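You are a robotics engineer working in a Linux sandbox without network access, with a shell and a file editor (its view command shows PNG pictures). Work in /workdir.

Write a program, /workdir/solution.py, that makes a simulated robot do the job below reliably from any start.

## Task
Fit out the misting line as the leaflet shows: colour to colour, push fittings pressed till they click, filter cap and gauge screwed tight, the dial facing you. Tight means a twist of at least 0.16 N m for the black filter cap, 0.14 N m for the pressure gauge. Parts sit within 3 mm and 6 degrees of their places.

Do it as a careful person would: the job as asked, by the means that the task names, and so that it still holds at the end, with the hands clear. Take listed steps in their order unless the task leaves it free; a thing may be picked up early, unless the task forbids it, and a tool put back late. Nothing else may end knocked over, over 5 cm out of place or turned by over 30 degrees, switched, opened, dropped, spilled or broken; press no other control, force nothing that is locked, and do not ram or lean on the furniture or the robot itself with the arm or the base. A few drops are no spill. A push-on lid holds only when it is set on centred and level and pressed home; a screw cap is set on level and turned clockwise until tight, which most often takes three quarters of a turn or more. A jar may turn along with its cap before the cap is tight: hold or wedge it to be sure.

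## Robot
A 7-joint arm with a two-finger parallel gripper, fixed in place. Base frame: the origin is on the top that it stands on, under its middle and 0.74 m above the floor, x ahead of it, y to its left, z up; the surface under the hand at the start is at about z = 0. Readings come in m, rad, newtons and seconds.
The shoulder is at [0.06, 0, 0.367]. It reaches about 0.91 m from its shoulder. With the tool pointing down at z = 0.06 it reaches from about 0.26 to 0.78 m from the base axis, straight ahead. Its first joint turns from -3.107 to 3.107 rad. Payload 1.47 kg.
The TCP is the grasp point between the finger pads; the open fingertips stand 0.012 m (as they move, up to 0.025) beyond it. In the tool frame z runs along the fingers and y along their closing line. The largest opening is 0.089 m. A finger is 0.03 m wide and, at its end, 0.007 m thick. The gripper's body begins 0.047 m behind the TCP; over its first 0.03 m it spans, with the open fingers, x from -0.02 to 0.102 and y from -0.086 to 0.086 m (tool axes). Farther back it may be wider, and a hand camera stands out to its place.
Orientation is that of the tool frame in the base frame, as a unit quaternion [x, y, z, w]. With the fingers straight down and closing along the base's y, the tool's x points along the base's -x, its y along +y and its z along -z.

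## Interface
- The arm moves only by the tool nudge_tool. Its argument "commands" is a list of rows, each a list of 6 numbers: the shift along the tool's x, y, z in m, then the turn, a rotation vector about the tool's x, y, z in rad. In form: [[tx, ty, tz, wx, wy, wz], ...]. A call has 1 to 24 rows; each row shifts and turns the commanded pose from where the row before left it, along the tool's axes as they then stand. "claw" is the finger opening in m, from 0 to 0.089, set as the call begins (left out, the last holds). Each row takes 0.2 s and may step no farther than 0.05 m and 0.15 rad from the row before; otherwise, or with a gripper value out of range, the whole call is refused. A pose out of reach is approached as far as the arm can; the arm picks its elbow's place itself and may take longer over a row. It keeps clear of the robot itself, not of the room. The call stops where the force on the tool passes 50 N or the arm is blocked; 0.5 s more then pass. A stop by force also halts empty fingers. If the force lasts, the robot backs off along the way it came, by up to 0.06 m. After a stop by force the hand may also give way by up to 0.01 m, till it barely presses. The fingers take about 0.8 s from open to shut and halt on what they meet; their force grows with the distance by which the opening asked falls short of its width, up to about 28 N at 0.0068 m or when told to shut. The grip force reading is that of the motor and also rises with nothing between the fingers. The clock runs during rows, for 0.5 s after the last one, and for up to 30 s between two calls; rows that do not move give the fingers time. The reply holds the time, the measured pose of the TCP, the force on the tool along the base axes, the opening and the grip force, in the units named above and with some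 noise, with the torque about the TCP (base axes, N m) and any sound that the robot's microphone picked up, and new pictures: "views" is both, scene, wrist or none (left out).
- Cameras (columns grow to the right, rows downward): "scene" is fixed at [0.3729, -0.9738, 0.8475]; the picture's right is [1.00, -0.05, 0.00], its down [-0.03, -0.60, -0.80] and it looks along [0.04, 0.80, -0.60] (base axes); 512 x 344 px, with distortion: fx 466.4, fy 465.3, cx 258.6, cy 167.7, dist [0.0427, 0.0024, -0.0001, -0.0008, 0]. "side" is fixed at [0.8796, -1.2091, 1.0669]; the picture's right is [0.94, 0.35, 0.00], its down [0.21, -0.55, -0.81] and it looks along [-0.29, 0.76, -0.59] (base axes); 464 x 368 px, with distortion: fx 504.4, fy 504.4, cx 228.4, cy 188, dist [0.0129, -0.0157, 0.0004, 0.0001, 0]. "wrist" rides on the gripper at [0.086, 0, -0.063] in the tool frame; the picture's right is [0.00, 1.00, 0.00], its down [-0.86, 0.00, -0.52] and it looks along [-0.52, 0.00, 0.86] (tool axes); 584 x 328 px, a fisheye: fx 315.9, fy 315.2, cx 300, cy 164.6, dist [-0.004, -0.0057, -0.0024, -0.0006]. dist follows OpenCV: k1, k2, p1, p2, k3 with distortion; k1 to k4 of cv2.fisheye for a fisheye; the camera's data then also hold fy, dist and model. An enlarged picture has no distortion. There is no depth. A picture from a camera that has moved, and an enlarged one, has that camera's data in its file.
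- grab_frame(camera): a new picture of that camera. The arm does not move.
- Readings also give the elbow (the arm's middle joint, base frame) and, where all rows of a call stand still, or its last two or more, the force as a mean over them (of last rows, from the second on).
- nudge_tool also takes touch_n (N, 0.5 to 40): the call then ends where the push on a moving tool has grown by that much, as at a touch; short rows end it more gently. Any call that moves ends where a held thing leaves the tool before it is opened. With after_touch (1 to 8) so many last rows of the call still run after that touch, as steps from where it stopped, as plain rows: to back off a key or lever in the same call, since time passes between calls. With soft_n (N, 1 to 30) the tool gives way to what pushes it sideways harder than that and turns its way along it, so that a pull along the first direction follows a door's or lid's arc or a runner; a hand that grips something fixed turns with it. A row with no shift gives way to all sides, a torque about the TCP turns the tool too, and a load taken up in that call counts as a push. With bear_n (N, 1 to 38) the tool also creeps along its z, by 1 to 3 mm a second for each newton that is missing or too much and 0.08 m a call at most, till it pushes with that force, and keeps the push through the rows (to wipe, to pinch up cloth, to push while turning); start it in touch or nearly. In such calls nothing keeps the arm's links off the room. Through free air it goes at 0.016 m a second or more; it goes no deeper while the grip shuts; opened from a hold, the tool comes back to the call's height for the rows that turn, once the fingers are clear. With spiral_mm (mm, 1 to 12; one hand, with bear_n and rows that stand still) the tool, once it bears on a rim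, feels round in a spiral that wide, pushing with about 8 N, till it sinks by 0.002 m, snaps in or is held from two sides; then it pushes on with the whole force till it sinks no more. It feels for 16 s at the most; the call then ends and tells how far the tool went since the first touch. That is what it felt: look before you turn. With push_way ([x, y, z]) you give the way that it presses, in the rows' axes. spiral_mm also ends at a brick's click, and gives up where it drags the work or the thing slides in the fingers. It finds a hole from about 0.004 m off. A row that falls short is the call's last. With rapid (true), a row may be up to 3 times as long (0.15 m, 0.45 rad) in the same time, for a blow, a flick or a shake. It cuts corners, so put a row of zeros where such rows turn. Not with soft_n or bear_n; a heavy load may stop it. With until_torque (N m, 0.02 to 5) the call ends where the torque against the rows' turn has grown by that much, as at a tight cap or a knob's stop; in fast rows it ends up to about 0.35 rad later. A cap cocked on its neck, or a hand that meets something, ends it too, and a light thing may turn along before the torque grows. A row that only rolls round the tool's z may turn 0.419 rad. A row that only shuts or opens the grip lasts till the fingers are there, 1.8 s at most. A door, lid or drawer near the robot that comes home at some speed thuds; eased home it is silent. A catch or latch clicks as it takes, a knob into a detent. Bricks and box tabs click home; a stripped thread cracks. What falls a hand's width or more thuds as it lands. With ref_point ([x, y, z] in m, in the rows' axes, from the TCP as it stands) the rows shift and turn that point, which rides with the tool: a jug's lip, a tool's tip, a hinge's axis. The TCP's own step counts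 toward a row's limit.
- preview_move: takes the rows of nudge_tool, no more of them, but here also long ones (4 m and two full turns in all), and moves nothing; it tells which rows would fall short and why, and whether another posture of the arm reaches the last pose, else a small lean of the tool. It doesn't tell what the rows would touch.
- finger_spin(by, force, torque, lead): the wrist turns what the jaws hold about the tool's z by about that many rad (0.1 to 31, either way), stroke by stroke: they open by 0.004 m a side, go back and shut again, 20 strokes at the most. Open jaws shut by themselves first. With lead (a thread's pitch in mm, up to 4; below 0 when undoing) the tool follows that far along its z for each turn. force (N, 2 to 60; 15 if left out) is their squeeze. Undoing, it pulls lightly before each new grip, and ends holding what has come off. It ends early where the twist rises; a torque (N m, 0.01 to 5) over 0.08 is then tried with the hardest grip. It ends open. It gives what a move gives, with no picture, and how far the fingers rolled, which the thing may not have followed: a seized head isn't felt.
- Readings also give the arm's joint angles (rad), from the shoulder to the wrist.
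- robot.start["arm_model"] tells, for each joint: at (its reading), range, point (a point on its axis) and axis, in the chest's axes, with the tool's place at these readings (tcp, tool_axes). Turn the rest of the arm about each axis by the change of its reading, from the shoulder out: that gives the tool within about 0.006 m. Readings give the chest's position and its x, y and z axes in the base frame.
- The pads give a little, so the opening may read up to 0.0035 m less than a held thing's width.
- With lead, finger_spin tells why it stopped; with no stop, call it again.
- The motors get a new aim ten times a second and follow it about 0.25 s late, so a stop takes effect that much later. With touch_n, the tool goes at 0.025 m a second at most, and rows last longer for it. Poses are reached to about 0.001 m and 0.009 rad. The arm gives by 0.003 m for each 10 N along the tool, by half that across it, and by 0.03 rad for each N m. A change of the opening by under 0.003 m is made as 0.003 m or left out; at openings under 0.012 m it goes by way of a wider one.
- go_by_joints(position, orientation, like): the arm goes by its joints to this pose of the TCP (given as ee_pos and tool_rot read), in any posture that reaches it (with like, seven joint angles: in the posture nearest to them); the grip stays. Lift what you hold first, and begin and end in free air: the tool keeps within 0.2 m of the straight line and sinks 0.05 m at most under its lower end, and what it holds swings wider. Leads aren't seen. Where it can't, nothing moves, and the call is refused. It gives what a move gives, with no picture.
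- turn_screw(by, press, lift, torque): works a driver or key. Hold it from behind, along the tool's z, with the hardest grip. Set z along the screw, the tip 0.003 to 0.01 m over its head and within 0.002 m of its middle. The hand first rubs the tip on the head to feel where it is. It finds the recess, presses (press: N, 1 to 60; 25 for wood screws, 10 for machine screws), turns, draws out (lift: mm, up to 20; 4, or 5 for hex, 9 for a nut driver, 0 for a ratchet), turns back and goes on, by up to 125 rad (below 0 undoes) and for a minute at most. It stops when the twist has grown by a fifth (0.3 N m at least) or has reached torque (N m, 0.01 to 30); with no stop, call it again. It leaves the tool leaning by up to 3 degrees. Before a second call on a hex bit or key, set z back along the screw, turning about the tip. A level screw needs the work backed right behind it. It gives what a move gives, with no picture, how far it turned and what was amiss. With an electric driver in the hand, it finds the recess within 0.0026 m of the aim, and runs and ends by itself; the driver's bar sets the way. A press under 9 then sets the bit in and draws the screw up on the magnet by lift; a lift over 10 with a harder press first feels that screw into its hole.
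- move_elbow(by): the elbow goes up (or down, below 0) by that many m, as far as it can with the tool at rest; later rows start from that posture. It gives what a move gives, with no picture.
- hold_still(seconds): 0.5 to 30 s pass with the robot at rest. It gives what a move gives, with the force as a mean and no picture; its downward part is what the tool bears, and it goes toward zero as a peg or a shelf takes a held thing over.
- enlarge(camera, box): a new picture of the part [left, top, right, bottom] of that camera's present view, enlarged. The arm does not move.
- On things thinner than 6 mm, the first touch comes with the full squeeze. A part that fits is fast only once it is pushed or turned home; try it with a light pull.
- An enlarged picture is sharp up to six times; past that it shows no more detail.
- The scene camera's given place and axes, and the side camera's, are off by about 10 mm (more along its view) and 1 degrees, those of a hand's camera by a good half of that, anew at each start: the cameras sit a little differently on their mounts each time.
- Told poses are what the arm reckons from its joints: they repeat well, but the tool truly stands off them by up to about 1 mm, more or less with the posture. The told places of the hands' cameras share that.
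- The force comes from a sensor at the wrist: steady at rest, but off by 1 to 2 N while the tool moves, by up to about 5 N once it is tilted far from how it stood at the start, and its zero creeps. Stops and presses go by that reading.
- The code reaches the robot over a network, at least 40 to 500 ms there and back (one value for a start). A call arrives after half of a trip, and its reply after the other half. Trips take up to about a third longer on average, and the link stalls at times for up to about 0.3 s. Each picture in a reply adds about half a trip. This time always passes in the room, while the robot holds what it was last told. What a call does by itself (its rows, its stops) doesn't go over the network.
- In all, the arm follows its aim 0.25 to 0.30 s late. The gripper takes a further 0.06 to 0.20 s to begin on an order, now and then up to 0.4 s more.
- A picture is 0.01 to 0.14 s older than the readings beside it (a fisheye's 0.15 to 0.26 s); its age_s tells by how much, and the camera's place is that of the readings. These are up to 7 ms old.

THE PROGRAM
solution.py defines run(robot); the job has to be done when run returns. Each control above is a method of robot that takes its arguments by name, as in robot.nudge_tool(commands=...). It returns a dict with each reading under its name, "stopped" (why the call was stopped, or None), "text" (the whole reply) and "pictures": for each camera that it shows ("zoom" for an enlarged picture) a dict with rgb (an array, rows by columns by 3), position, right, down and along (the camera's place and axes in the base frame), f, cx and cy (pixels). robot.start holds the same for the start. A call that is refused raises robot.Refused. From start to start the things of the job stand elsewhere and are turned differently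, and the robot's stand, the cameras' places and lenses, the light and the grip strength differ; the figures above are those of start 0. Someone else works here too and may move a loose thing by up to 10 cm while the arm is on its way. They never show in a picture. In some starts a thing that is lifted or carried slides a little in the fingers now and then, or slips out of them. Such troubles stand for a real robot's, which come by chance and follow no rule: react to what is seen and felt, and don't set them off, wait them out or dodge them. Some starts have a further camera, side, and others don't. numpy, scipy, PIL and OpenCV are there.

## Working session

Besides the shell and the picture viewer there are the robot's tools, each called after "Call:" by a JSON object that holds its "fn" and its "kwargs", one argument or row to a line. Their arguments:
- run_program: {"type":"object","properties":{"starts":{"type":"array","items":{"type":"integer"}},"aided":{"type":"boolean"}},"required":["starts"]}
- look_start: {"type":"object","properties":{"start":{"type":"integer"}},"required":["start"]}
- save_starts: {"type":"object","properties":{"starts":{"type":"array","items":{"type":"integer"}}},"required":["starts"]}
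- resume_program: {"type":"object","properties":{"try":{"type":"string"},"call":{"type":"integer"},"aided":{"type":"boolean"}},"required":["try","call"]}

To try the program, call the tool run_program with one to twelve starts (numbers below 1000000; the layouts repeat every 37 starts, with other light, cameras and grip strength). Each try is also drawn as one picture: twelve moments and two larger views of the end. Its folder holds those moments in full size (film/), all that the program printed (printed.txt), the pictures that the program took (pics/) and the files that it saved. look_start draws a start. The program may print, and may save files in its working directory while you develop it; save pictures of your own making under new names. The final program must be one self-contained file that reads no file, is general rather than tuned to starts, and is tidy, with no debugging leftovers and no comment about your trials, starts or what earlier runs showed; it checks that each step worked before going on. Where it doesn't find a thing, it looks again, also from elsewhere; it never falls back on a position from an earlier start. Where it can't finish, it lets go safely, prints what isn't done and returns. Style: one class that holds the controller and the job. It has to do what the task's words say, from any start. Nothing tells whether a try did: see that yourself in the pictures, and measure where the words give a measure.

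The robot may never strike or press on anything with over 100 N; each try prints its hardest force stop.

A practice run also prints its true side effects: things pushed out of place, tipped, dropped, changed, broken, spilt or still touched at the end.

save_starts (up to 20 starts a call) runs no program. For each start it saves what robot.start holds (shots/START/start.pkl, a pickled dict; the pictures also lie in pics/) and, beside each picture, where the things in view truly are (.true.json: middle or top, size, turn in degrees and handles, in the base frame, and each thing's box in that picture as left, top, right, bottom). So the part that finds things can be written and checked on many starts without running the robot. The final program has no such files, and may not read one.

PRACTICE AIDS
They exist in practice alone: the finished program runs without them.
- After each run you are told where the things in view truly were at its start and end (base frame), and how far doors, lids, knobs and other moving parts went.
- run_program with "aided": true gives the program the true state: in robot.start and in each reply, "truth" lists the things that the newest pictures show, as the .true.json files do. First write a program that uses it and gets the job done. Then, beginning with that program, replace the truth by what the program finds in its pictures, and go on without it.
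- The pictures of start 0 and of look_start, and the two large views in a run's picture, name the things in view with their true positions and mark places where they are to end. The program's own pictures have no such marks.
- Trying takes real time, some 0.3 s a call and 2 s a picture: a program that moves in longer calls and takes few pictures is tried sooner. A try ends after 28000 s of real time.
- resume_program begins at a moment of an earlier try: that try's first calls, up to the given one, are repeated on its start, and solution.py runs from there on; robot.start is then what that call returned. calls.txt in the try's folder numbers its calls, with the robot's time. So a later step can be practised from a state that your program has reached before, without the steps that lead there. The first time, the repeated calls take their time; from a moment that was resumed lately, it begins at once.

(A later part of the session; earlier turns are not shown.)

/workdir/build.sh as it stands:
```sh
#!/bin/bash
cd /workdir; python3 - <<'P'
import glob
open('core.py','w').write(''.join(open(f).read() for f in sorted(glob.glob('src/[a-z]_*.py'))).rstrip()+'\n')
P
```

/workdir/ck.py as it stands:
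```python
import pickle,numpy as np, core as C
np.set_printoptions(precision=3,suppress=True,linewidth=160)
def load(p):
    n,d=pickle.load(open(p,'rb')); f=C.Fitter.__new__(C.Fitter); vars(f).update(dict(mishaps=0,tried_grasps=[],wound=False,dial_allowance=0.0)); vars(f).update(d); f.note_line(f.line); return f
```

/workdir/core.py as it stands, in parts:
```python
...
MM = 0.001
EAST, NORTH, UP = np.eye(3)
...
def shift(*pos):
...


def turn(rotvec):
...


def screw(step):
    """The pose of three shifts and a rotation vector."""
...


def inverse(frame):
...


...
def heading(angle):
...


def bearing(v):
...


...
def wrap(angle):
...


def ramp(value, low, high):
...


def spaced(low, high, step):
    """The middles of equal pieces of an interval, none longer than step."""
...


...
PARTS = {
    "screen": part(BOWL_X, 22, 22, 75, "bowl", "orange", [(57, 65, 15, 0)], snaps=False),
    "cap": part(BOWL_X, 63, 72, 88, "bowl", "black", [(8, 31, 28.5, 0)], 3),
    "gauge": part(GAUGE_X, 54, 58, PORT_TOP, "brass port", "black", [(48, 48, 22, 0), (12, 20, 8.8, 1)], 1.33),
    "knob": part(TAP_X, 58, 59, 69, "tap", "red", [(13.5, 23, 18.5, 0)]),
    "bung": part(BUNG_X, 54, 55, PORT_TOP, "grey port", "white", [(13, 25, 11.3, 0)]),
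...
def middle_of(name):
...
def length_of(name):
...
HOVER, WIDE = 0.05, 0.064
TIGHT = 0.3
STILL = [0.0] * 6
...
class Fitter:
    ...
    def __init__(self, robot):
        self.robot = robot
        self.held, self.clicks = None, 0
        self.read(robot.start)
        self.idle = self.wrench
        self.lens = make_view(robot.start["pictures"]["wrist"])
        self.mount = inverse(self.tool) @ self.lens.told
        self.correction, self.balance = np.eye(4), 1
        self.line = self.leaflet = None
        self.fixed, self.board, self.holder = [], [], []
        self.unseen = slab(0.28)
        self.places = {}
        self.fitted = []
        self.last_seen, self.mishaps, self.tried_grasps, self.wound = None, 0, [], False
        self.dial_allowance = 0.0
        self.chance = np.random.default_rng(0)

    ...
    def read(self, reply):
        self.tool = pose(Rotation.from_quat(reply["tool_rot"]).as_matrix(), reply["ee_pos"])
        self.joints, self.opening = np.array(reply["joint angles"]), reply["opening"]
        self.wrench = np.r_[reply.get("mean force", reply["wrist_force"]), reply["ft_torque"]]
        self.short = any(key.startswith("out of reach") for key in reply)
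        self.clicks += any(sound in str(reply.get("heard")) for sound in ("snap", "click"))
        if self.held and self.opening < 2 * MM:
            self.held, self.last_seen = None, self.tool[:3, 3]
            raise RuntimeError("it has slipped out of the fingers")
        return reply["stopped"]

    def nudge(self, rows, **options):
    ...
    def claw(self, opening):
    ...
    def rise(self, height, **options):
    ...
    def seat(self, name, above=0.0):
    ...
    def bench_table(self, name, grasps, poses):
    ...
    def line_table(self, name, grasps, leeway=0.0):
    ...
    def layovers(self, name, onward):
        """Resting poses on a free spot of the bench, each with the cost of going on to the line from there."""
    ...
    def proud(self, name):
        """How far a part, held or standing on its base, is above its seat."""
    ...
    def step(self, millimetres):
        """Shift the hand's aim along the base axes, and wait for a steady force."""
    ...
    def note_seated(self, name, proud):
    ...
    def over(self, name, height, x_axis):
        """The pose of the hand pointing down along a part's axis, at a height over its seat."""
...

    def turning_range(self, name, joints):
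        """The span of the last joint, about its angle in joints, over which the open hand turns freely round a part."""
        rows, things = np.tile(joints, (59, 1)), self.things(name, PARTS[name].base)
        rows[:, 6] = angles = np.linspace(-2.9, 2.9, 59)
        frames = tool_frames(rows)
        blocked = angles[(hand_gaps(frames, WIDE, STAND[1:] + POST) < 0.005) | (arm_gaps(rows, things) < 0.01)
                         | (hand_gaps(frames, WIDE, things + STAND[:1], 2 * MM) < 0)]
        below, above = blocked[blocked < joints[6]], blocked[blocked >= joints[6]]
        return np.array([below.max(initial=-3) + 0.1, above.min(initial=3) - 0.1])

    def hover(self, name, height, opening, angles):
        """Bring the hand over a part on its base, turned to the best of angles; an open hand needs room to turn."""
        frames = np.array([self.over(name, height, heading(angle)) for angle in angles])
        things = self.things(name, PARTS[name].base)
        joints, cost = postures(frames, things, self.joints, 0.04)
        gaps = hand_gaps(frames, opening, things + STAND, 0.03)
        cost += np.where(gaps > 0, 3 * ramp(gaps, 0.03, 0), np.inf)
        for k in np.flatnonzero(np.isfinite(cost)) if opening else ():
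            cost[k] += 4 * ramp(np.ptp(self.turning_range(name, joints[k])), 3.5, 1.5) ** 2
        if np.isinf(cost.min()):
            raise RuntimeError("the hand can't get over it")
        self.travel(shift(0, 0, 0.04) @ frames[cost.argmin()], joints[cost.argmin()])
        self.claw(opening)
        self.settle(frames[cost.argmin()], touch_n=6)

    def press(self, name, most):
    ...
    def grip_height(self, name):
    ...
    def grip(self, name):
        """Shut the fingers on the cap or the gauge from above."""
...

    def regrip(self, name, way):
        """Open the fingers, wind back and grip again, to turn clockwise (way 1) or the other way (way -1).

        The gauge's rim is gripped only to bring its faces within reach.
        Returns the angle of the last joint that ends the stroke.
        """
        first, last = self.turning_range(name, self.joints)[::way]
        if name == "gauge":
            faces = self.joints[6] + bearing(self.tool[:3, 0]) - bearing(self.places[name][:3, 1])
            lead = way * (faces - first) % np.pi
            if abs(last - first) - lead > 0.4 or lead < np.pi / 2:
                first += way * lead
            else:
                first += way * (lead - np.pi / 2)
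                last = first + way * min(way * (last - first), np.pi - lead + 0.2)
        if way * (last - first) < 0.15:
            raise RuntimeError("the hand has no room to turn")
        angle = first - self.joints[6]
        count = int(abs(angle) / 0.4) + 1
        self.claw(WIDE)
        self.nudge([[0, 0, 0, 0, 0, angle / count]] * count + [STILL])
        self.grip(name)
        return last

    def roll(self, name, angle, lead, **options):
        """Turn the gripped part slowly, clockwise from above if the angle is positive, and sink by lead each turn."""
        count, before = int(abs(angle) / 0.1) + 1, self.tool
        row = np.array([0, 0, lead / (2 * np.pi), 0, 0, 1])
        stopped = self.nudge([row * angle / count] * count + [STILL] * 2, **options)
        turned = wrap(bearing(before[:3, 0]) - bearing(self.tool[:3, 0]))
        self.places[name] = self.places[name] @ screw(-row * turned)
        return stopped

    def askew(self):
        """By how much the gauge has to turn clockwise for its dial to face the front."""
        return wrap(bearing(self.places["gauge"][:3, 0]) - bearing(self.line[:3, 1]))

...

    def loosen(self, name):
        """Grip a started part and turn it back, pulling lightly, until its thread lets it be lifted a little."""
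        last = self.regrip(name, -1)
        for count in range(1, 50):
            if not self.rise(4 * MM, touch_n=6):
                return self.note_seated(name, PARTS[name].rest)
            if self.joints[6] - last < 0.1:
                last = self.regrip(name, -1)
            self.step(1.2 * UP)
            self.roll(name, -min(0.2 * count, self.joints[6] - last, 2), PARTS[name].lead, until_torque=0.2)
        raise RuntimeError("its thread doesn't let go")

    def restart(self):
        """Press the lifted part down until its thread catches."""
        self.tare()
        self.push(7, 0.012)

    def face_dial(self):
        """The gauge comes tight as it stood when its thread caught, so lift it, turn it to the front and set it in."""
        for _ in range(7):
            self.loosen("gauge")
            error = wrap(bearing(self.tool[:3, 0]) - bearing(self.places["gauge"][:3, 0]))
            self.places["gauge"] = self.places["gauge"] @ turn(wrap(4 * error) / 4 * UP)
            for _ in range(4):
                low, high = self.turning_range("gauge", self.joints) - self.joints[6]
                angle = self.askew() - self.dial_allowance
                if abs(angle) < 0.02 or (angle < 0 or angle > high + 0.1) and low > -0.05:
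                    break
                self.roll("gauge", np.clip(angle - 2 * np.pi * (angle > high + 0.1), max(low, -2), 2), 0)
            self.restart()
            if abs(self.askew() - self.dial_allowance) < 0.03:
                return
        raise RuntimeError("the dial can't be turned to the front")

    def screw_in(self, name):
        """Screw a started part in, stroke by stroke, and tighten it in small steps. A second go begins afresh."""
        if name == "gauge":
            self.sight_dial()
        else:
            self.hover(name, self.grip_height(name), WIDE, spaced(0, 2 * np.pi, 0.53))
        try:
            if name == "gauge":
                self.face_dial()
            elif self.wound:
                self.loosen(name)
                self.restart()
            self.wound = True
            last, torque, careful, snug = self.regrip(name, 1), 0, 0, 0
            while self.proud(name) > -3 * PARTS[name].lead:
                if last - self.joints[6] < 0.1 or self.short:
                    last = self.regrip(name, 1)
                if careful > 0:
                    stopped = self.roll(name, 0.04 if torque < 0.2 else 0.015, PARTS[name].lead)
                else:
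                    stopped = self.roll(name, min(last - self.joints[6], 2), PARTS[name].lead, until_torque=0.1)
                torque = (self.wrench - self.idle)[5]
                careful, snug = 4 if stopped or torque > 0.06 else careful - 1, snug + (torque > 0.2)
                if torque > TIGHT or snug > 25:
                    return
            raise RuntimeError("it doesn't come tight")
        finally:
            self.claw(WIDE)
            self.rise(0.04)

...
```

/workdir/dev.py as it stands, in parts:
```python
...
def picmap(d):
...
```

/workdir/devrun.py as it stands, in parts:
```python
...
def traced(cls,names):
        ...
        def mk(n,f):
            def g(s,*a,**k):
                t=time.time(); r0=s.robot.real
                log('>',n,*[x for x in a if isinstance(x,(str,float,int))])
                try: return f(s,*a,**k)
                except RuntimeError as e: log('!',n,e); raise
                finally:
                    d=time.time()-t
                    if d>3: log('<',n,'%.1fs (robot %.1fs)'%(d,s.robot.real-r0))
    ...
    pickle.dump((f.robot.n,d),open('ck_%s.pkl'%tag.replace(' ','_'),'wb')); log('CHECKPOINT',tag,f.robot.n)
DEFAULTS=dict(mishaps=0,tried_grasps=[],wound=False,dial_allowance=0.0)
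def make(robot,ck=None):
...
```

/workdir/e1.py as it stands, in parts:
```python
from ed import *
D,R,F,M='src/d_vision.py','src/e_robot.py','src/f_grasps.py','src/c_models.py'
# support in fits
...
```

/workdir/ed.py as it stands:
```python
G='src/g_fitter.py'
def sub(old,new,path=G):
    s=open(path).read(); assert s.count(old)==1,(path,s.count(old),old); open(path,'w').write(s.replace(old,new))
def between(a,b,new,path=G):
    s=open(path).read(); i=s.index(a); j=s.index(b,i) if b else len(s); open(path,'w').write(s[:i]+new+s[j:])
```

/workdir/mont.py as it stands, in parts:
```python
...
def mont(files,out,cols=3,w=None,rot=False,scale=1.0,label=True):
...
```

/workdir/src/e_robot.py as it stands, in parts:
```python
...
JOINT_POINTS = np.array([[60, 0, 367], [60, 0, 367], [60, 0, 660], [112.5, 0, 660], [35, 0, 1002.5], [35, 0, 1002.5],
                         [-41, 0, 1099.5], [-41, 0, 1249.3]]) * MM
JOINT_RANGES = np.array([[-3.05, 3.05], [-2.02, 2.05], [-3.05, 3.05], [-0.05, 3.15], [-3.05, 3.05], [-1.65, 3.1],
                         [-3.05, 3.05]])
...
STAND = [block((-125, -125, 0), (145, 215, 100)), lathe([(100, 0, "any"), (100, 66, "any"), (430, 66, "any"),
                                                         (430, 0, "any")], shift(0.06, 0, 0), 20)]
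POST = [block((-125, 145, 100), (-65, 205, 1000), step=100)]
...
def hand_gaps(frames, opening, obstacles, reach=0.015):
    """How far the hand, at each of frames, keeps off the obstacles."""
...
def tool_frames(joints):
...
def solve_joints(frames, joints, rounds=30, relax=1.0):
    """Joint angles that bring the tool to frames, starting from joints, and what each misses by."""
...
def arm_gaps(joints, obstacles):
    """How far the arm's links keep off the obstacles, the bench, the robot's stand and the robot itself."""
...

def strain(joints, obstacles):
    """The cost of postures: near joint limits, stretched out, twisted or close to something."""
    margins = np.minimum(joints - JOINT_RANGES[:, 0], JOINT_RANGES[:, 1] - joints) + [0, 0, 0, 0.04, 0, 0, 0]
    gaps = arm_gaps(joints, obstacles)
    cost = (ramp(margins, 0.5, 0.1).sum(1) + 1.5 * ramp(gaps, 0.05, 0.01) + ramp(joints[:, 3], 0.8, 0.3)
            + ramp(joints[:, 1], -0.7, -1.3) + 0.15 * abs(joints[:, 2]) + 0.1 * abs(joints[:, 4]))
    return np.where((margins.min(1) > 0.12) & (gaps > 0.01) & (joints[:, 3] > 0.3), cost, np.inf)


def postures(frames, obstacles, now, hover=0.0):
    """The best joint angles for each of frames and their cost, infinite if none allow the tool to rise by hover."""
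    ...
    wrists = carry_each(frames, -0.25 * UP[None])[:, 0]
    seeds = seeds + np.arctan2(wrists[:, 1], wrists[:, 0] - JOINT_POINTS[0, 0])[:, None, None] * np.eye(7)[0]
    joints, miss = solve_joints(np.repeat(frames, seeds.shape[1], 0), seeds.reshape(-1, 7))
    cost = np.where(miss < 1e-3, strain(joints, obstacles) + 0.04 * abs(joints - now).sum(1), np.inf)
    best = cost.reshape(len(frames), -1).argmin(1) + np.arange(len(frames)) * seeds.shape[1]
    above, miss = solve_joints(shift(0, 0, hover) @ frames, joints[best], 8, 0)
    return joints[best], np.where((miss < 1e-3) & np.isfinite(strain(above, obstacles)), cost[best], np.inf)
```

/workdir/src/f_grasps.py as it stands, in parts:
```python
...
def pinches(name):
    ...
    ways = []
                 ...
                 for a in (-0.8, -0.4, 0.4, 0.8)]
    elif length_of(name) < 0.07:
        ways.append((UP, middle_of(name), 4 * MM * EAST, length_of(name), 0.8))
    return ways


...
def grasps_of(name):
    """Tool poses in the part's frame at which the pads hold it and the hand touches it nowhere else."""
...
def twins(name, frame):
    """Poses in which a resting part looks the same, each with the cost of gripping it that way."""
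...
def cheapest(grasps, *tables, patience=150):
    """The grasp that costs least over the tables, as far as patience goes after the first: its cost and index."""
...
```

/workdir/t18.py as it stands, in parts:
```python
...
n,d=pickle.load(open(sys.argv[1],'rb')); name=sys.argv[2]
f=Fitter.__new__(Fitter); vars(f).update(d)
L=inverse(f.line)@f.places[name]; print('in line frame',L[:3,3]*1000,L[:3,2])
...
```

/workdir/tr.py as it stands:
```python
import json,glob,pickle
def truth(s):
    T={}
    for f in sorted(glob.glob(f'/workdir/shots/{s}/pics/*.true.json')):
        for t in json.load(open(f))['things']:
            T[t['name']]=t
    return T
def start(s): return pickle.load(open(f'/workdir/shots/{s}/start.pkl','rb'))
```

```bash
cd /workdir && python3 - <<'E'
from ed import *
between("    def turning_range(self","    def hover(self",'''    def turning_ranges(self, name, joints):
        """For each row of joint angles, how far the open hand turns freely round a part: back and clockwise.

        The arm shares a turn out among its joints, so the posture is followed step by step.
        """
        things, rows = self.things(name, PARTS[name].base), np.repeat(joints, 2, 0)
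        frames, steps, rooms = tool_frames(rows), np.tile([-0.15, 0.15], len(joints)), []
        for _ in range(40):
            rooms.append(np.min([hand_gaps(frames, WIDE, things + STAND[:1], 2 * MM), arm_gaps(rows, things) - 0.01,
                                 hand_gaps(frames, WIDE, STAND[1:] + POST, 0.03) - 0.02,
                                 0.1 * (joint_margins(rows).min(1) - 0.12)], axis=0))
            frames = frames @ np.array([turn(step * UP) for step in steps])
            rows = solve_joints(frames, rows, 2, 0)[0]
        free = np.logical_and.accumulate((np.array(rooms[1:]) > 0) | (np.diff(rooms, axis=0) > 0))
        return (steps * free.sum(0)).reshape(-1, 2)

    def turning_range(self, name):
        """The same from where the hand is, and well within what the robot says that its joints allow."""
        back, on = self.turning_ranges(name, self.joints[None])[0]
        return np.array([min(max(back, self.allowed[1] + 0.3), 0), max(min(on, self.allowed[0] - 0.3), 0)])

''')
sub('''        for k in np.flatnonzero(np.isfinite(cost)) if opening else ():
            cost[k] += 4 * ramp(np.ptp(self.turning_range(name, joints[k])), 3.5, 1.5) ** 2
        if np.isinf(cost.min()):
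            raise RuntimeError("the hand can't get over it")
''','''        if np.isinf(cost.min()):
            raise RuntimeError("the hand can't get over it")
        if opening:
            usable, ranges = np.isfinite(cost), self.turning_ranges(name, joints[np.isfinite(cost)])
            cost[usable] += 4 * ramp(np.ptp(ranges, axis=1), 4, 1) ** 2 + 2 * ramp(abs(ranges).min(1), 0.4, 0)
''')
between("    def regrip(self","    def askew(self",'''    def regrip(self, name, way):
        """Open the fingers, wind back and grip again for a stroke clockwise (way 1) or the other way (way -1).

        The gauge's rim is gripped only to bring its faces within reach.
        """
        first, last = way * self.turning_range(name)[::way]
        if name == "gauge":
            lead = (way * (bearing(self.tool[:3, 0]) - bearing(self.places[name][:3, 1])) - first) % np.pi
            if last - first - lead > 0.4 or lead < np.pi / 2:
                first += lead
            else:
                first += lead - np.pi / 2
                last = min(last, first + np.pi - lead + 0.2)
        if last - first < 0.15:
            raise RuntimeError("the hand has no room to turn")
        count = int(abs(first) / 0.4) + 1
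        self.claw(WIDE)
        self.nudge([[0, 0, 0, 0, 0, way * first / count]] * count + [STILL])
        self.grip(name)
        self.stroke = min(last - first, abs(self.turning_range(name)[::way][1]))

    def roll(self, name, angle, lead, **options):
        """Turn the gripped part slowly, clockwise from above if the angle is positive, and sink by lead each turn."""
        count, before = int(abs(angle) / 0.1) + 1, self.tool
        row = np.array([0, 0, lead / (2 * np.pi), 0, 0, 1])
        stopped = self.nudge([row * angle / count] * count + [STILL] * 2, **options)
        turned = wrap(bearing(before[:3, 0]) - bearing(self.tool[:3, 0]))
        self.places[name] = self.places[name] @ screw(-row * turned)
        self.stroke = 0 if self.short else self.stroke - abs(turned)
        return stopped

''')
between("    def loosen(self","    def restart(self",'''    def loosen(self, name):
        """Grip a started part and turn it back, pulling lightly, until its thread lets it be lifted a little."""
        self.regrip(name, -1)
        for count in range(1, 50):
            if not self.rise(4 * MM, touch_n=6):
                return self.note_seated(name, PARTS[name].rest)
            if self.stroke < 0.1:
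                self.regrip(name, -1)
            self.step(1.2 * UP)
            self.roll(name, -min(0.2 * count, self.stroke, 2), PARTS[name].lead, until_torque=0.2)
        raise RuntimeError("its thread doesn't let go")

''')
sub('''low, high = self.turning_range("gauge", self.joints) - self.joints[6]''','''low, high = self.turning_range("gauge")''')
sub('''self.roll("gauge", np.clip(angle - 2 * np.pi * (angle > high + 0.1), max(low, -2), 2), 0)''','''self.roll("gauge", np.clip(angle - 2 * np.pi * (angle > high + 0.1), max(low, -2), 2), 0)''')
between('''            self.wound = True
            last, torque''','''        finally:''','''            self.wound, self.stroke, torque, careful, snug = False, 0, 0, 0, 0
            for _ in range(250):
                if torque > TIGHT or snug > 25 or self.proud(name) < -3 * PARTS[name].lead:
                    break
                if self.stroke < 0.1:
                    self.regrip(name, 1)
                if careful > 0:
                    stopped = self.roll(name, 0.04 if torque < 0.2 else 0.015, PARTS[name].lead)
                else:
                    stopped = self.roll(name, min(self.stroke, 2), PARTS[name].lead, until_torque=0.1)
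                torque = (self.wrench - self.idle)[5]
                careful, snug = 4 if stopped or torque > 0.06 else careful - 1, snug + (torque > 0.2)
            self.wound = True
            if torque < 0.2:
                raise RuntimeError("it doesn't come tight")
''')
sub('''        self.short = any(''','''        self.allowed = reply.get("joints allow a turn about the tool's z of", (2 * np.pi, -2 * np.pi))
        self.short = any(''')
sub('''        self.dial_allowance = 0.0
''','''        self.stroke, self.dial_allowance = 0.0, 0.0
''')
E='src/e_robot.py'
sub('''def strain(joints, obstacles):
    """The cost of postures: near joint limits, stretched out, twisted or close to something."""
    margins = np.minimum(joints - JOINT_RANGES[:, 0], JOINT_RANGES[:, 1] - joints) + [0, 0, 0, 0.04, 0, 0, 0]
    gaps = arm_gaps(joints, obstacles)
''','''def joint_margins(joints):
    """How far the joints are from their limits; the elbow may come a little nearer than the others."""
    return np.minimum(joints - JOINT_RANGES[:, 0], JOINT_RANGES[:, 1] - joints) + [0, 0, 0, 0.04, 0, 0, 0]


def strain(joints, obstacles):
    """The cost of postures: near joint limits, stretched out, twisted or close to something."""
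    margins, gaps = joint_margins(joints), arm_gaps(joints, obstacles)
''',E)
between('''    seeds = seeds + np.arctan2''',None,'''    seeds = seeds + np.arctan2(wrists[:, 1], wrists[:, 0] - JOINT_POINTS[0, 0])[:, None, None] * np.eye(7)[0]
    seeds = np.concatenate([seeds, np.broadcast_to(now, (len(frames), 1, 7))], 1)
    targets = np.repeat(frames, seeds.shape[1], 0)
    joints, miss = solve_joints(targets, seeds.reshape(-1, 7))
    cost = np.where(miss < 1e-3, strain(joints, obstacles) + 0.04 * abs(joints - now).sum(1), np.inf)
    usable = np.flatnonzero(np.isfinite(cost))
    if hover and len(usable):
        above, miss = solve_joints(shift(0, 0, hover) @ targets[usable], joints[usable], 6, 0)
        cost[usable[(miss > 1e-3) | np.isinf(strain(above, obstacles))]] = np.inf
    best = cost.reshape(len(frames), -1).argmin(1) + np.arange(len(frames)) * seeds.shape[1]
    return joints[best], cost[best]


''',E)
sub("dial_allowance=0.0)","dial_allowance=0.0,stroke=0,allowed=(6.3,-6.3))",'devrun.py')
sub("dial_allowance=0.0)","dial_allowance=0.0,stroke=0,allowed=(6.3,-6.3))",'ck.py')
E
./build.sh; cat > t24.py <<'E'
import sys,time; from ck import *; from core import *
for p in sys.argv[1:]:
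    f=load(p); name='cap'; f.places['cap']=f.seat('cap',0.009); f.fitted.append('cap')
    print(p,'bowl',f.seat('cap')[:3,3],'line bearing',np.degrees(bearing(f.line[:3,0])))
    angles=spaced(0,2*np.pi,0.53); h=f.grip_height(name)
    frames=np.array([f.over(name,h,heading(a)) for a in angles]); things=f.things(name,'bowl')
    joints,cost=postures(frames,things,f.joints,0.04)
    gaps=hand_gaps(frames,WIDE,things+STAND,0.03); t=time.time(); R=f.turning_ranges(name,joints); print(time.time()-t)
    for a,j,c,g,r in zip(angles,joints,cost,gaps,R):
        print('%4.0f'%np.degrees(a),j.round(2),'%.2f gap %.0f'%(c,g*1000),r.round(1), 'arm %.0f'%(1000*arm_gaps(j[None],things)[0]))
E
python3 t24.py runs/029_start21/ck_cap.pkl runs/029_start35/ck_cap.pkl runs/029_start12/ck_cap.pkl
```

```text
runs/029_start21/ck_cap.pkl bowl [0.189 0.14  0.063] line bearing -44.9434984640475
0.5237369537353516
  15 [ 2.71 -0.64 -1.58  2.9   1.88 -0.68 -1.09] 1.93 gap 17 [-1.8  2. ] arm 37
  45 [ 2.7  -0.72 -1.57  2.91  1.83 -0.75 -1.57] 1.99 gap 5 [-1.3  2.4] arm 37
  75 [ 2.7  -0.79 -1.58  2.91  1.79 -0.82 -2.07] 2.14 gap 3 [-0.8  2.8] arm 37
 105 [ 1.4  -0.43 -0.99  3.15 -1.01  0.42 -0.41] inf gap 3 [-1.8  1.6] arm -2
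 135 [ 2.79 -0.35 -1.68  2.83  2.21 -0.44  2.77] 2.62 gap 5 [-1.   0.2] arm 37
 165 [ 2.74 -0.45 -1.61  2.86  2.07 -0.51  2.4 ] 1.99 gap 17 [-0.6  0.8] arm 37
 195 [ 2.74 -0.46 -1.61  2.86  2.05 -0.52  1.89] 1.96 gap 17 [-0.   1.2] arm 37
 225 [ 2.74 -0.48 -1.6   2.87  2.03 -0.54  1.39] 1.94 gap 5 [-0.   1.2] arm 37
 255 [ 2.74 -0.48 -1.6   2.87  2.03 -0.54  0.86] 1.92 gap 3 [-4.  0.] arm 37
 285 [ 2.73 -0.49 -1.6   2.87  2.02 -0.55  0.36] 1.90 gap 3 [-3.4  0.4] arm 37
 315 [ 2.73 -0.52 -1.59  2.88  1.99 -0.57 -0.14] 1.88 gap 5 [-3.  1.] arm 37
 345 [ 2.72 -0.57 -1.58  2.88  1.94 -0.61 -0.62] 1.90 gap 17 [-2.4  1.5] arm 37
runs/029_start35/ck_cap.pkl bowl [ 0.233 -0.035  0.063] line bearing -89.9619489721374
0.15604019165039062
  15 [ 1.64 -0.67 -1.52  2.95  1.84 -0.7  -2.05] 2.09 gap 17 [-0.9  3. ] arm 27
  45 [ 0.33 -0.53 -1.03  3.15 -1.11  0.5  -0.36] inf gap 17 [-2.   2.4] arm -4
  75 [ 0.36 -0.55 -1.07  3.15 -1.14  0.52 -0.87] inf gap 17 [-1.3  2.7] arm -4
 105 [ 0.38 -0.56 -1.1   3.15 -1.16  0.54 -1.38] inf gap 17 [-0.9  2.8] arm -4
 135 [ 0.33 -0.53 -1.04  3.15 -1.12  0.51 -1.93] inf gap 17 [-1.   2.4] arm -4
 165 [ 1.7  -0.3  -1.61  2.86  2.27 -0.4   1.18] 1.49 gap -7 [-0.   2.4] arm 37
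 195 [ 1.72 -0.28 -1.64  2.85  2.32 -0.38  0.6 ] 1.45 gap 10 [-4.  0.] arm 37
 225 [ 1.71 -0.29 -1.62  2.86  2.29 -0.39  0.12] 1.44 gap 17 [-3.4  0.3] arm 37
 255 [ 1.67 -0.38 -1.55  2.89  2.13 -0.45 -0.23] 1.51 gap 17 [-3.   0.9] arm 37
 285 [ 1.66 -0.43 -1.53  2.91  2.06 -0.49 -0.68] 1.56 gap 17 [-2.4  1.3] arm 37
 315 [ 1.65 -0.51 -1.52  2.93  1.98 -0.56 -1.12] 1.63 gap 17 [-2.  2.] arm 37
 345 [ 1.64 -0.59 -1.52  2.94  1.9  -0.63 -1.58] 1.89 gap 17 [-1.3  2.4] arm 31
runs/029_start12/ck_cap.pkl bowl [0.224 0.176 0.063] line bearing -44.93259590378292
0.5098319053649902
  15 [ 1.23 -0.16 -0.53  3.05 -0.34  0.25  0.78] 1.55 gap 17 [-4.   2.2] arm 37
  45 [ 1.24 -0.17 -0.54  3.04 -0.34  0.25  0.26] 1.53 gap 17 [-3.4  2.8] arm 37
  75 [ 1.09 -0.16 -0.35  3.05 -0.22  0.24 -0.34] 1.50 gap 17 [-2.7  3.4] arm 37
 105 [ 1.1  -0.16 -0.36  3.05 -0.23  0.25 -0.87] 1.52 gap 17 [-2.1  4. ] arm 37
 135 [ 1.1  -0.16 -0.36  3.05 -0.23  0.25 -1.39] 1.54 gap 17 [-1.6  4.6] arm 37
 165 [ 1.09 -0.16 -0.35  3.05 -0.22  0.24 -1.92] 1.56 gap 17 [-1.   5.2] arm 37
 195 [ 1.27 -0.17 -0.58  3.04 -0.37  0.26 -2.34] 1.60 gap 17 [-0.6  5.7] arm 37
 225 [ 1.59 -0.21 -0.98  3.02 -0.65  0.3  -2.68] 2.01 gap 17 [-0.2  5.8] arm 37
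 255 [ 1.42  0.28 -0.74  2.57 -2.65 -0.41 -1.08] 1.32 gap 17 [-1.3  3. ] arm 37
 285 [ 1.5   0.3  -0.85  2.58 -2.56 -0.42 -1.7 ] 1.14 gap 17 [-1.5  2.6] arm 37
 315 [ 1.19 -0.16 -0.47  3.05 -0.3   0.25  1.8 ] 1.59 gap 17 [-5.2  1.2] arm 37
 345 [ 1.21 -0.16 -0.5   3.05 -0.32  0.25  1.29] 1.57 gap 17 [-4.6  1.6] arm 37
```

```bash
cd /workdir && sed -i 's/^f=Fitter.__new__(Fitter); vars(f).update(d)/from ck import load; f=load(sys.argv[1])/' t18.py && for s in 19 23; do python3 t18.py runs/029_start$s/ck_gauge.pkl gauge; done; ls runs/029_start19/fit*gauge* runs/029_start23/fit*gauge* | head -20
```

```text
in line frame [104.968  31.777  19.968] [-0.995  0.103 -0.016]
  near yellow port [55. -0.  0.]
  near green port [110.   0.   0.]
  near grey port [160.  -0.   0.]
  near green nozzle [56.658 98.175  9.173]
0 -150.0 [123.  66.  inf  inf]
0 -135.0 [123.  72.  inf  inf]
0 -120.0 [126.  96.  inf  inf]
0 -105.0 [126. 120.  inf  inf]
0 -90.0 [126.  126.    inf   2.8]
0 -75.0 [126.  117.    inf   2.3]
0 -60.0 [123.   93.    inf   1.8]
0 -45.0 [123.   72.    inf   1.5]
0 -30.0 [123.   66.    inf   1.2]
0 30.0 [123.   66.    inf   1.1]
0 45.0 [123.   72.    inf   1.2]
0 60.0 [123.   93.    inf   1.6]
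0 75.0 [126.  117.    inf   2.3]
0 90.0 [126.  126.    inf   2.7]
0 105.0 [126. 120.  inf  inf]
0 120.0 [126.  96.  inf  inf]
0 135.0 [123.  72.  inf  inf]
0 150.0 [123.  66.  inf  inf]
1 -135.0 [54. 21. inf inf]
1 -120.0 [45. 27. inf inf]
1 -105.0 [45. 39. inf inf]
1 -90.0 [45.  45.   inf  3.3]
1 -75.0 [33.  33.   inf  2.3]
1 -60.0 [33.  33.   inf  1.8]
1 60.0 [33.  33.   inf  1.8]
1 75.0 [33.  33.   inf  2.3]
1 90.0 [45.  45.   inf  3.6]
1 105.0 [45. 39. inf inf]
1 120.0 [45. 27. inf inf]
1 135.0 [54. 21. inf inf]
2 -135.0 [18. 18. inf inf]
2 -120.0 [39. 39. inf inf]
2 -105.0 [54. 54. inf inf]
2 -90.0 [54.  54.   inf  2.7]
2 -75.0 [54.  45.   inf  2.4]
2 -60.0 [54. 30. inf  2.]
2 -45.0 [81.  42.   inf  1.8]
2 -30.0 [105.   54.    inf   1.6]
2 -15.0 [123.   66.    inf   1.4]
2 45.0 [81.  42.   inf  1.7]
2 60.0 [54.  30.   inf  1.9]
2 75.0 [54.  45.   inf  2.2]
2 90.0 [54.  54.   inf  2.6]
2 105.0 [54. 54. inf inf]
2 120.0 [39. 39. inf inf]
2 135.0 [18. 18. inf inf]
3 -135.0 [108.  72.  inf  inf]
3 -120.0 [123.  93.  inf  inf]
3 -105.0 [126. 120.  inf  inf]
3 -90.0 [126.  126.    inf   2.8]
3 -75.0 [126.  117.    inf   2.3]
3 -60.0 [123.   93.    inf   1.9]
3 -45.0 [123.   72.    inf   1.6]
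3 45.0 [123.   72.    inf   1.4]
3 60.0 [123.   93.    inf   1.8]
3 75.0 [126.  117.    inf   2.1]
3 90.0 [126.  126.    inf   2.6]
3 105.0 [126. 120.  inf  inf]
3 120.0 [123.  93.  inf  inf]
3 135.0 [108.  72.  inf  inf]
3 150.0 [63. 63. inf inf]
4 -150.0 [63. 63. inf inf]
4 -135.0 [108.  72.  inf  inf]
4 -120.0 [123.  93.  inf  inf]
4 -105.0 [126. 120.  inf  inf]
4 -90.0 [126.  126.    inf   2.8]
4 -75.0 [126.  117.    inf   2.3]
4 -60.0 [123.   93.    inf   1.9]
4 -45.0 [123.   72.    inf   1.6]
4 45.0 [123.   72.    inf   1.4]
4 60.0 [123.   93.    inf   1.8]
4 75.0 [126.  117.    inf   2.1]
4 90.0 [126.  126.    inf   2.6]
4 105.0 [126. 120.  inf  inf]
4 120.0 [123.  93.  inf  inf]
4 135.0 [108.  72.  inf  inf]
5 -135.0 [18. 18. inf inf]
5 -120.0 [39. 39. inf inf]
5 -105.0 [54. 54. inf inf]
5 -90.0 [54.  54.   inf  2.7]
5 -75.0 [54.  45.   inf  2.4]
5 -60.0 [54. 30. inf  2.]
5 -45.0 [81.  42.   inf  1.8]
5 15.0 [123.   66.    inf   1.4]
5 30.0 [105.   54.    inf   1.5]
5 45.0 [81.  42.   inf  1.7]
5 60.0 [54.  30.   inf  1.9]
5 75.0 [54.  45.   inf  2.2]
5 90.0 [54.  54.   inf  2.6]
5 105.0 [54. 54. inf inf]
5 120.0 [39. 39. inf inf]
5 135.0 [18. 18. inf inf]
24.1808660030365
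2 sup 2.0 [-1.8 -1.4  0.6  8.1] own 2.0 z [ 0.2 -0.2 -1. ] x [-0.6  0.8 -0.3] [ 16. -29.  23.] [21. 36. 10.]
5 sup 2.0 [-1.8 -1.4  0.6  8.1] own 2.0 z [ 0.2 -0.2 -1. ] x [ 0.6 -0.8  0.3] [-16.  29.  23.] [21. 36. 10.]
2 sup 2.0 [-2.2 -1.5  0.9  9.2] own 2.0 z [ 0.2 -0.2 -1. ] x [-0.6  0.8 -0.3] [ 16. -31.  22.] [18. 37. 10.]
5 sup 2.0 [-2.2 -1.5  0.9  9.2] own 2.0 z [ 0.2 -0.2 -1. ] x [ 0.6 -0.8  0.3] [-16.  31.  22.] [18. 37. 10.]
2 sup 2.0 [-2.2 -2.4  0.1  8.4] own 2.0 z [ 0.2 -0.2 -1. ] x [-0.6  0.8 -0.3] [-16. -32.  21.] [36. 11. 29.]
5 sup 2.0 [-2.2 -2.4  0.1  8.4] own 2.0 z [ 0.2 -0.2 -1. ] x [ 0.6 -0.8  0.3] [16. 32. 21.] [36. 11. 29.]
2 sup 2.0 [-2.6 -0.3  2.2  9.6] own 2.0 z [ 0.2 -0.2 -1. ] x [-0.6  0.8 -0.3] [ 16. -29.  23.] [19. 38.  9.]
5 sup 2.0 [-2.6 -0.3  2.2  9.6] own 2.0 z [ 0.2 -0.2 -1. ] x [ 0.6 -0.8  0.3] [-16.  29.  23.] [19. 38.  9.]
2 sup 2.0 [-3.2 -2.4 -1.2  7.9] own 2.0 z [ 0.2 -0.2 -1. ] x [-0.6  0.8 -0.3] [-16. -37.   1.] [29. 12. 38.]
5 sup 2.0 [-3.2 -2.4 -1.2  7.9] own 2.0 z [ 0.2 -0.2 -1. ] x [ 0.6 -0.8  0.3] [16. 37.  1.] [29. 12. 38.]
2 sup 2.0 [-3.2 -2.  -0.4  8.4] own 2.0 z [ 0. -0. -1.] x [-0.6  0.8 -0. ] [-16. -36.   2.] [34.  9. 38.]
5 sup 2.0 [-3.2 -2.  -0.4  8.4] own 2.0 z [ 0. -0. -1.] x [ 0.6 -0.8  0. ] [16. 36.  2.] [34.  9. 38.]
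2 sup 2.0 [-3.2 -0.4  1.8  9.2] own 2.0 z [ 0. -0. -1.] x [-0.6  0.8 -0. ] [-13. -38.   2.] [28. 12. 37.]
5 sup 2.0 [-3.2 -0.4  1.8  9.2] own 2.0 z [ 0. -0. -1.] x [ 0.6 -0.8  0. ] [13. 38.  2.] [28. 12. 37.]
in line frame [ 21.008 -28.385  20.59 ] [-0.988 -0.15  -0.018]
  near blue port [0. 0. 0.]
  near yellow port [55. -0.  0.]
0 -135.0 [123.  78.  inf  inf]
0 -120.0 [126.  99.  inf  inf]
0 -105.0 [126. 120.  inf  inf]
0 -75.0 [126. 120.  inf   2.]
0 45.0 [123.   75.    inf   1.3]
0 60.0 [123.   93.    inf   1.7]
0 75.0 [126.  120.    inf   2.3]
0 90.0 [126.  126.    inf   2.6]
0 105.0 [126. 120.  inf  inf]
0 120.0 [126.  99.  inf  inf]
0 135.0 [123.  78.  inf  inf]
1 -135.0 [54. 24. inf inf]
1 -120.0 [45. 30. inf inf]
1 -105.0 [45. 42. inf inf]
1 -90.0 [45.  45.   inf  3.2]
1 -75.0 [33. 33. inf  2.]
1 60.0 [33.  33.   inf  1.7]
1 75.0 [33.  33.   inf  2.3]
1 90.0 [45.  45.   inf  3.4]
1 105.0 [45. 42. inf inf]
1 120.0 [45. 30. inf inf]
1 135.0 [54. 24. inf inf]
2 -135.0 [18. 18. inf inf]
2 -120.0 [39. 39. inf inf]
2 -105.0 [54. 54. inf inf]
2 -75.0 [54.  48.   inf  2.1]
2 45.0 [81.  42.   inf  1.4]
2 60.0 [54.  30.   inf  1.7]
2 75.0 [54. 48. inf  2.]
2 90.0 [54.  54.   inf  2.3]
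2 105.0 [54. 54. inf inf]
2 120.0 [39. 39. inf inf]
2 135.0 [18. 18. inf inf]
3 -150.0 [63. 63. inf inf]
3 -135.0 [108.  78.  inf  inf]
3 -120.0 [123.  96.  inf  inf]
3 -105.0 [126. 120.  inf  inf]
3 -75.0 [126.  120.    inf   2.1]
3 45.0 [123.   72.    inf   1.2]
3 60.0 [123.   93.    inf   1.5]
3 75.0 [126.  120.    inf   1.9]
3 90.0 [126.  126.    inf   2.4]
3 105.0 [126. 120.  inf  inf]
3 120.0 [123.  93.  inf  inf]
3 135.0 [108.  75.  inf  inf]
3 150.0 [63. 63. inf inf]
3 165.0 [15. 15. inf inf]
4 -165.0 [15. 15. inf inf]
4 -150.0 [63. 63. inf inf]
4 -135.0 [108.  75.  inf  inf]
4 -120.0 [123.  93.  inf  inf]
4 -105.0 [126. 120.  inf  inf]
4 -90.0 [126.  126.    inf   2.5]
4 -75.0 [126. 120.  inf   2.]
4 -60.0 [123.   93.    inf   1.6]
4 -45.0 [123.   72.    inf   1.3]
4 60.0 [123.   93.    inf   1.5]
4 75.0 [126. 120.  inf   2.]
4 90.0 [126.  126.    inf   2.4]
4 105.0 [126. 120.  inf  inf]
4 120.0 [123.  96.  inf  inf]
4 135.0 [108.  78.  inf  inf]
4 150.0 [63. 63. inf inf]
5 -135.0 [18. 18. inf inf]
5 -120.0 [39. 39. inf inf]
5 -105.0 [54. 54. inf inf]
5 -90.0 [54.  54.   inf  2.4]
5 -75.0 [54.  48.   inf  2.1]
5 -60.0 [54.  30.   inf  1.8]
5 -45.0 [81.  42.   inf  1.5]
5 75.0 [54.  48.   inf  1.9]
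5 90.0 [54.  54.   inf  2.3]
5 105.0 [54. 54. inf inf]
5 120.0 [39. 39. inf inf]
5 135.0 [18. 18. inf inf]
20.088627099990845
2 sup 2.0 [-1.8  0.2  1.8  8.2] own 2.0 z [ 0.2  0.2 -1. ] x [0.6 0.8 0.3] [-16. -31.  22.] [-66. -38.  10.]
2 sup 2.0 [-1.9 -1.6  0.6  8.5] own 2.0 z [ 0.2  0.2 -1. ] x [0.6 0.8 0.3] [ 16. -46. -19.] [-66. -11.  59.]
2 sup 2.0 [-0.7 -2.   0.7  4.8] own 2.0 z [ 0.2  0.2 -1. ] x [0.6 0.8 0.3] [ 16. -36.  19.] [-53. -11.  29.]
2 sup 2.0 [-2.1 -2.  -0.4  4.8] own 2.0 z [ 0.2  0.2 -1. ] x [0.6 0.8 0.3] [-16. -34.  21.] [-69. -36.  10.]
2 sup 2.0 [-2.2  1.   2.4  8.6] own 2.0 z [ 0.2  0.2 -1. ] x [0.6 0.8 0.3] [-16. -29.  23.] [-65. -39.  10.]
2 sup 2.0 [-2.5 -2.6  0.2  8. ] own 2.0 z [ 0.2  0.2 -1. ] x [0.6 0.8 0.3] [ 16. -32.  21.] [-49. -11.  29.]
2 sup 2.0 [-2.8 -1.9 -0.6  7.1] own 2.0 z [ 0.2  0.2 -1. ] x [0.6 0.8 0.3] [-16. -29.  23.] [-63. -36.   9.]
2 sup 2.0 [-2.9 -2.4 -1.   6.9] own 2.0 z [ 0.2  0.2 -1. ] x [0.6 0.8 0.3] [ 16. -48. -19.] [-67. -10.  58.]
2 sup 2.0 [-3.2  0.1  1.   7. ] own 2.0 z [ 0.2  0.2 -1. ] x [0.6 0.8 0.3] [-16. -31.  22.] [-66. -38.   9.]
2 sup 2.0 [-3.5  0.6  1.6  7.4] own 2.0 z [ 0.2  0.2 -1. ] x [0.6 0.8 0.3] [-16. -29.  23.] [-64. -39.   8.]
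2 sup 2.0 [-3.5 -2.  -1.4  4.7] own 2.0 z [ 0.2  0.2 -1. ] x [0.6 0.8 0.3] [-16. -34.  21.] [-68. -36.   8.]
5 sup 2.0 [-3.6 -3.1 -0.8  7.4] own 2.0 z [ 0.  0. -1.] x [-0.6 -0.8 -0. ] [ -6.  48. -25.] [-67. -10.  64.]
5 sup 2.0 [-3.5 -3.7  0.2  4.7] own 2.0 z [ 0.  0. -1.] x [-0.6 -0.8 -0. ] [-13.  45. -17.] [-62.  -8.  61.]
5 sup 2.0 [-3.7 -3.7  0.7  6.2] own 2.0 z [ 0.  0. -1.] x [-0.6 -0.8 -0. ] [-13.  45. -17.] [-62.  -8.  55.]
runs/029_start19/fit_0053_051_gauge.jpg
runs/029_start19/fit_0233_083_gauge.jpg
runs/029_start19/fit_0233_084_gauge.jpg
runs/029_start19/fit_0239_085_gauge.jpg
runs/029_start19/fit_0239_086_gauge.jpg
runs/029_start19/fit_0243_087_gauge.jpg
runs/029_start19/fit_0243_088_gauge.jpg
runs/029_start19/fit_0249_089_gauge.jpg
runs/029_start19/fit_0249_090_gauge.jpg
runs/029_start19/fit_0253_091_gauge.jpg
runs/029_start19/fit_0253_092_gauge.jpg
runs/029_start19/fit_0259_093_gauge.jpg
runs/029_start19/fit_0259_094_gauge.jpg
runs/029_start19/fit_0263_095_gauge.jpg
runs/029_start19/fit_0263_096_gauge.jpg
runs/029_start19/fit_0269_097_gauge.jpg
runs/029_start19/fit_0269_098_gauge.jpg
runs/029_start19/fit_0273_099_gauge.jpg
runs/029_start19/fit_0273_100_gauge.jpg
runs/029_start19/fit_0279_101_gauge.jpg
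```

```bash
cd /workdir && python3 - <<'E'
from dev import picmap; from mont import mont; import glob
fs=[]
for s in (19,23):
    d='runs/029_start%d'%s; P=picmap(d); g=sorted(glob.glob(d+'/fit*gauge*'))[1:4:2]
    for x in g: fs+= [P[int(x.split('fit_')[1][:4])]+'.png',x]
mont(fs,'v/a.png',4,scale=0.9)
E
python3 t19.py runs/029_start19/ck_gauge.pkl gauge 2>&1 | tail -5; python3 -c "
from tr import *
for s in (19,23): print(truth(s).get('pressure gauge'))"
```

```text
             ~~~~~~~~~~^^^^^^^^^^^^^^^^^^^^^^^^^^
  File "/workdir/core.py", line 55, in carry_each
    return points @ frames[:, :3, :3].transpose(0, 2, 1) + frames[:, None, :3, 3]
                    ~~~~~~^^^^^^^^^^^
IndexError: too many indices for array: array is 1-dimensional, but 3 were indexed
{'name': 'pressure gauge', 'centre': [0.508, -0.127, 0.022], 'size': [0.044, 0.02, 0.07], 'yaw': -141.0, 'tilt': 91, 'foot_top_z': [0.011, 0.032], 'box': [169, 83, 219, 134]}
{'name': 'pressure gauge', 'centre': [0.294, 0.059, 0.022], 'size': [0.044, 0.02, 0.07], 'yaw': -126.0, 'tilt': 91, 'foot_top_z': [0.011, 0.032], 'box': [245, -25, 288, 24]}
```

View /workdir/v/a.png

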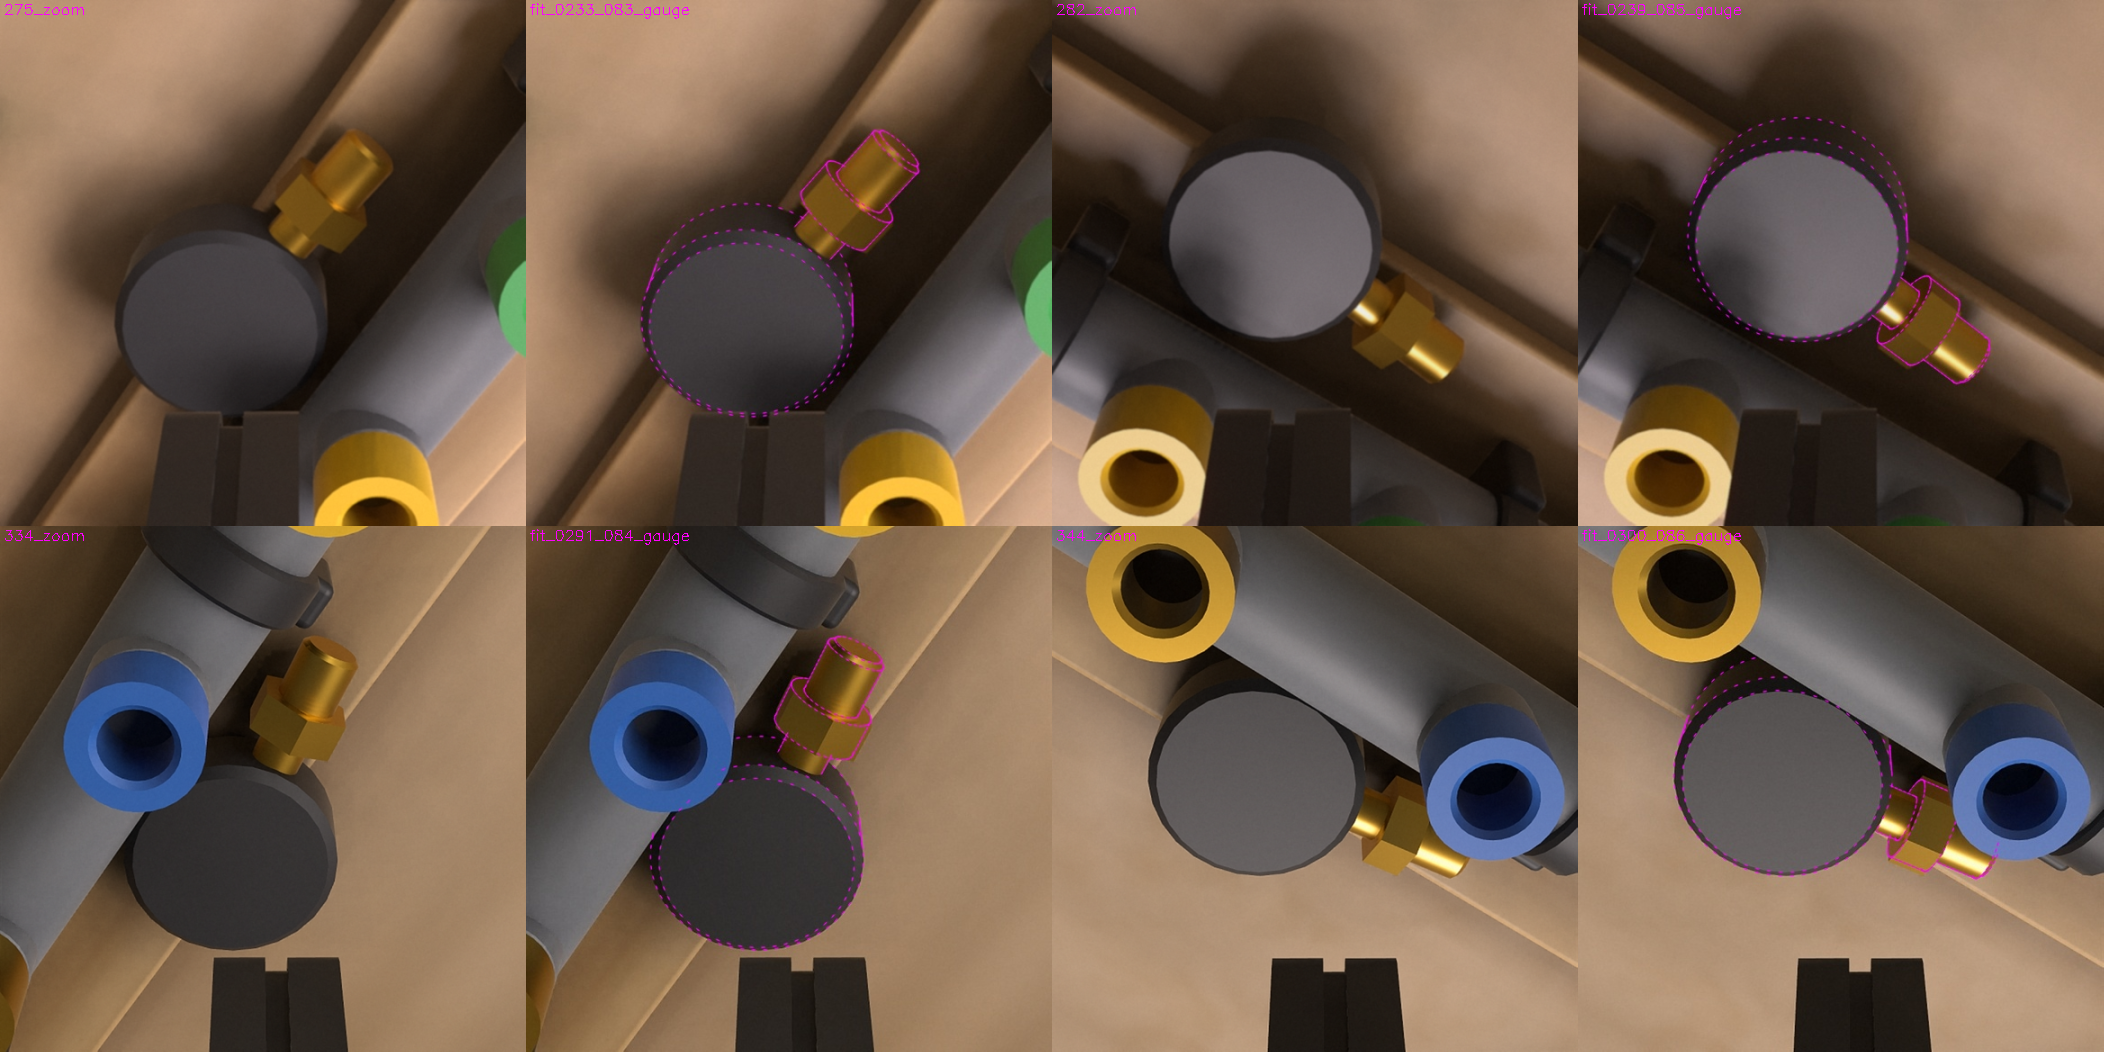

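```bash
cd /workdir && python3 - <<'E'
from ed import *
F='src/f_grasps.py'
sub('''    elif length_of(name) < 0.07:
        ways.append((UP, middle_of(name), 4 * MM * EAST, length_of(name), 0.8))''','''    if length_of(name) < 0.072:
        ways.append((UP, length_of(name) / 2 * UP, 4 * MM * EAST, length_of(name), 0.8))''',F)
E
./build.sh; cat > t19.py <<'E'
import sys,time; from ck import *; from core import *
f=load(sys.argv[1]); name=sys.argv[2]
t=time.time(); G=grasps_of(name); print(len(G),time.time()-t)
a=f.bench_table(name,G,twins(name,f.places[name])); b=f.line_table(name,G)
c,g=cheapest(G,a,b); print('direct',c,g,time.time()-t)
c,g=cheapest(G,a); print('pick only',c,g,time.time()-t)
if g is not None: print(G[g].family//24,G[g].opening,(inverse(f.line)@a.frames[g,a.best(g)[1]]).round(3))
poses=f.layovers(name,b); print('layovers',time.time()-t); print(cheapest(G,a,f.bench_table(name,G,poses)),time.time()-t)
E
for s in 19 23; do python3 t19.py runs/029_start$s/ck_gauge.pkl gauge; done
```

```text
14322 1.5523481369018555
direct inf None 23.762585163116455
pick only 4.272752852482212 7843 27.923860549926758
6 0.084 [[-0.103 -0.995  0.015  0.07 ]
 [-0.995  0.103 -0.007  0.039]
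 [ 0.005 -0.016 -1.     0.033]
 [ 0.     0.     0.     1.   ]]
layovers 30.907794952392578
(np.float64(8.544649896246304), np.int64(7843)) 32.56770586967468
14322 1.4840099811553955
direct inf None 18.038424730300903
pick only 4.69690502426135 8097 22.718068838119507
6 0.084 [[ 0.15  -0.988  0.017 -0.012]
 [-0.989 -0.15   0.006 -0.045]
 [-0.003 -0.018 -1.     0.032]
 [ 0.     0.     0.     1.   ]]
layovers 25.646844387054443
(np.float64(8.090158203275474), np.int64(9300)) 27.338258504867554
```

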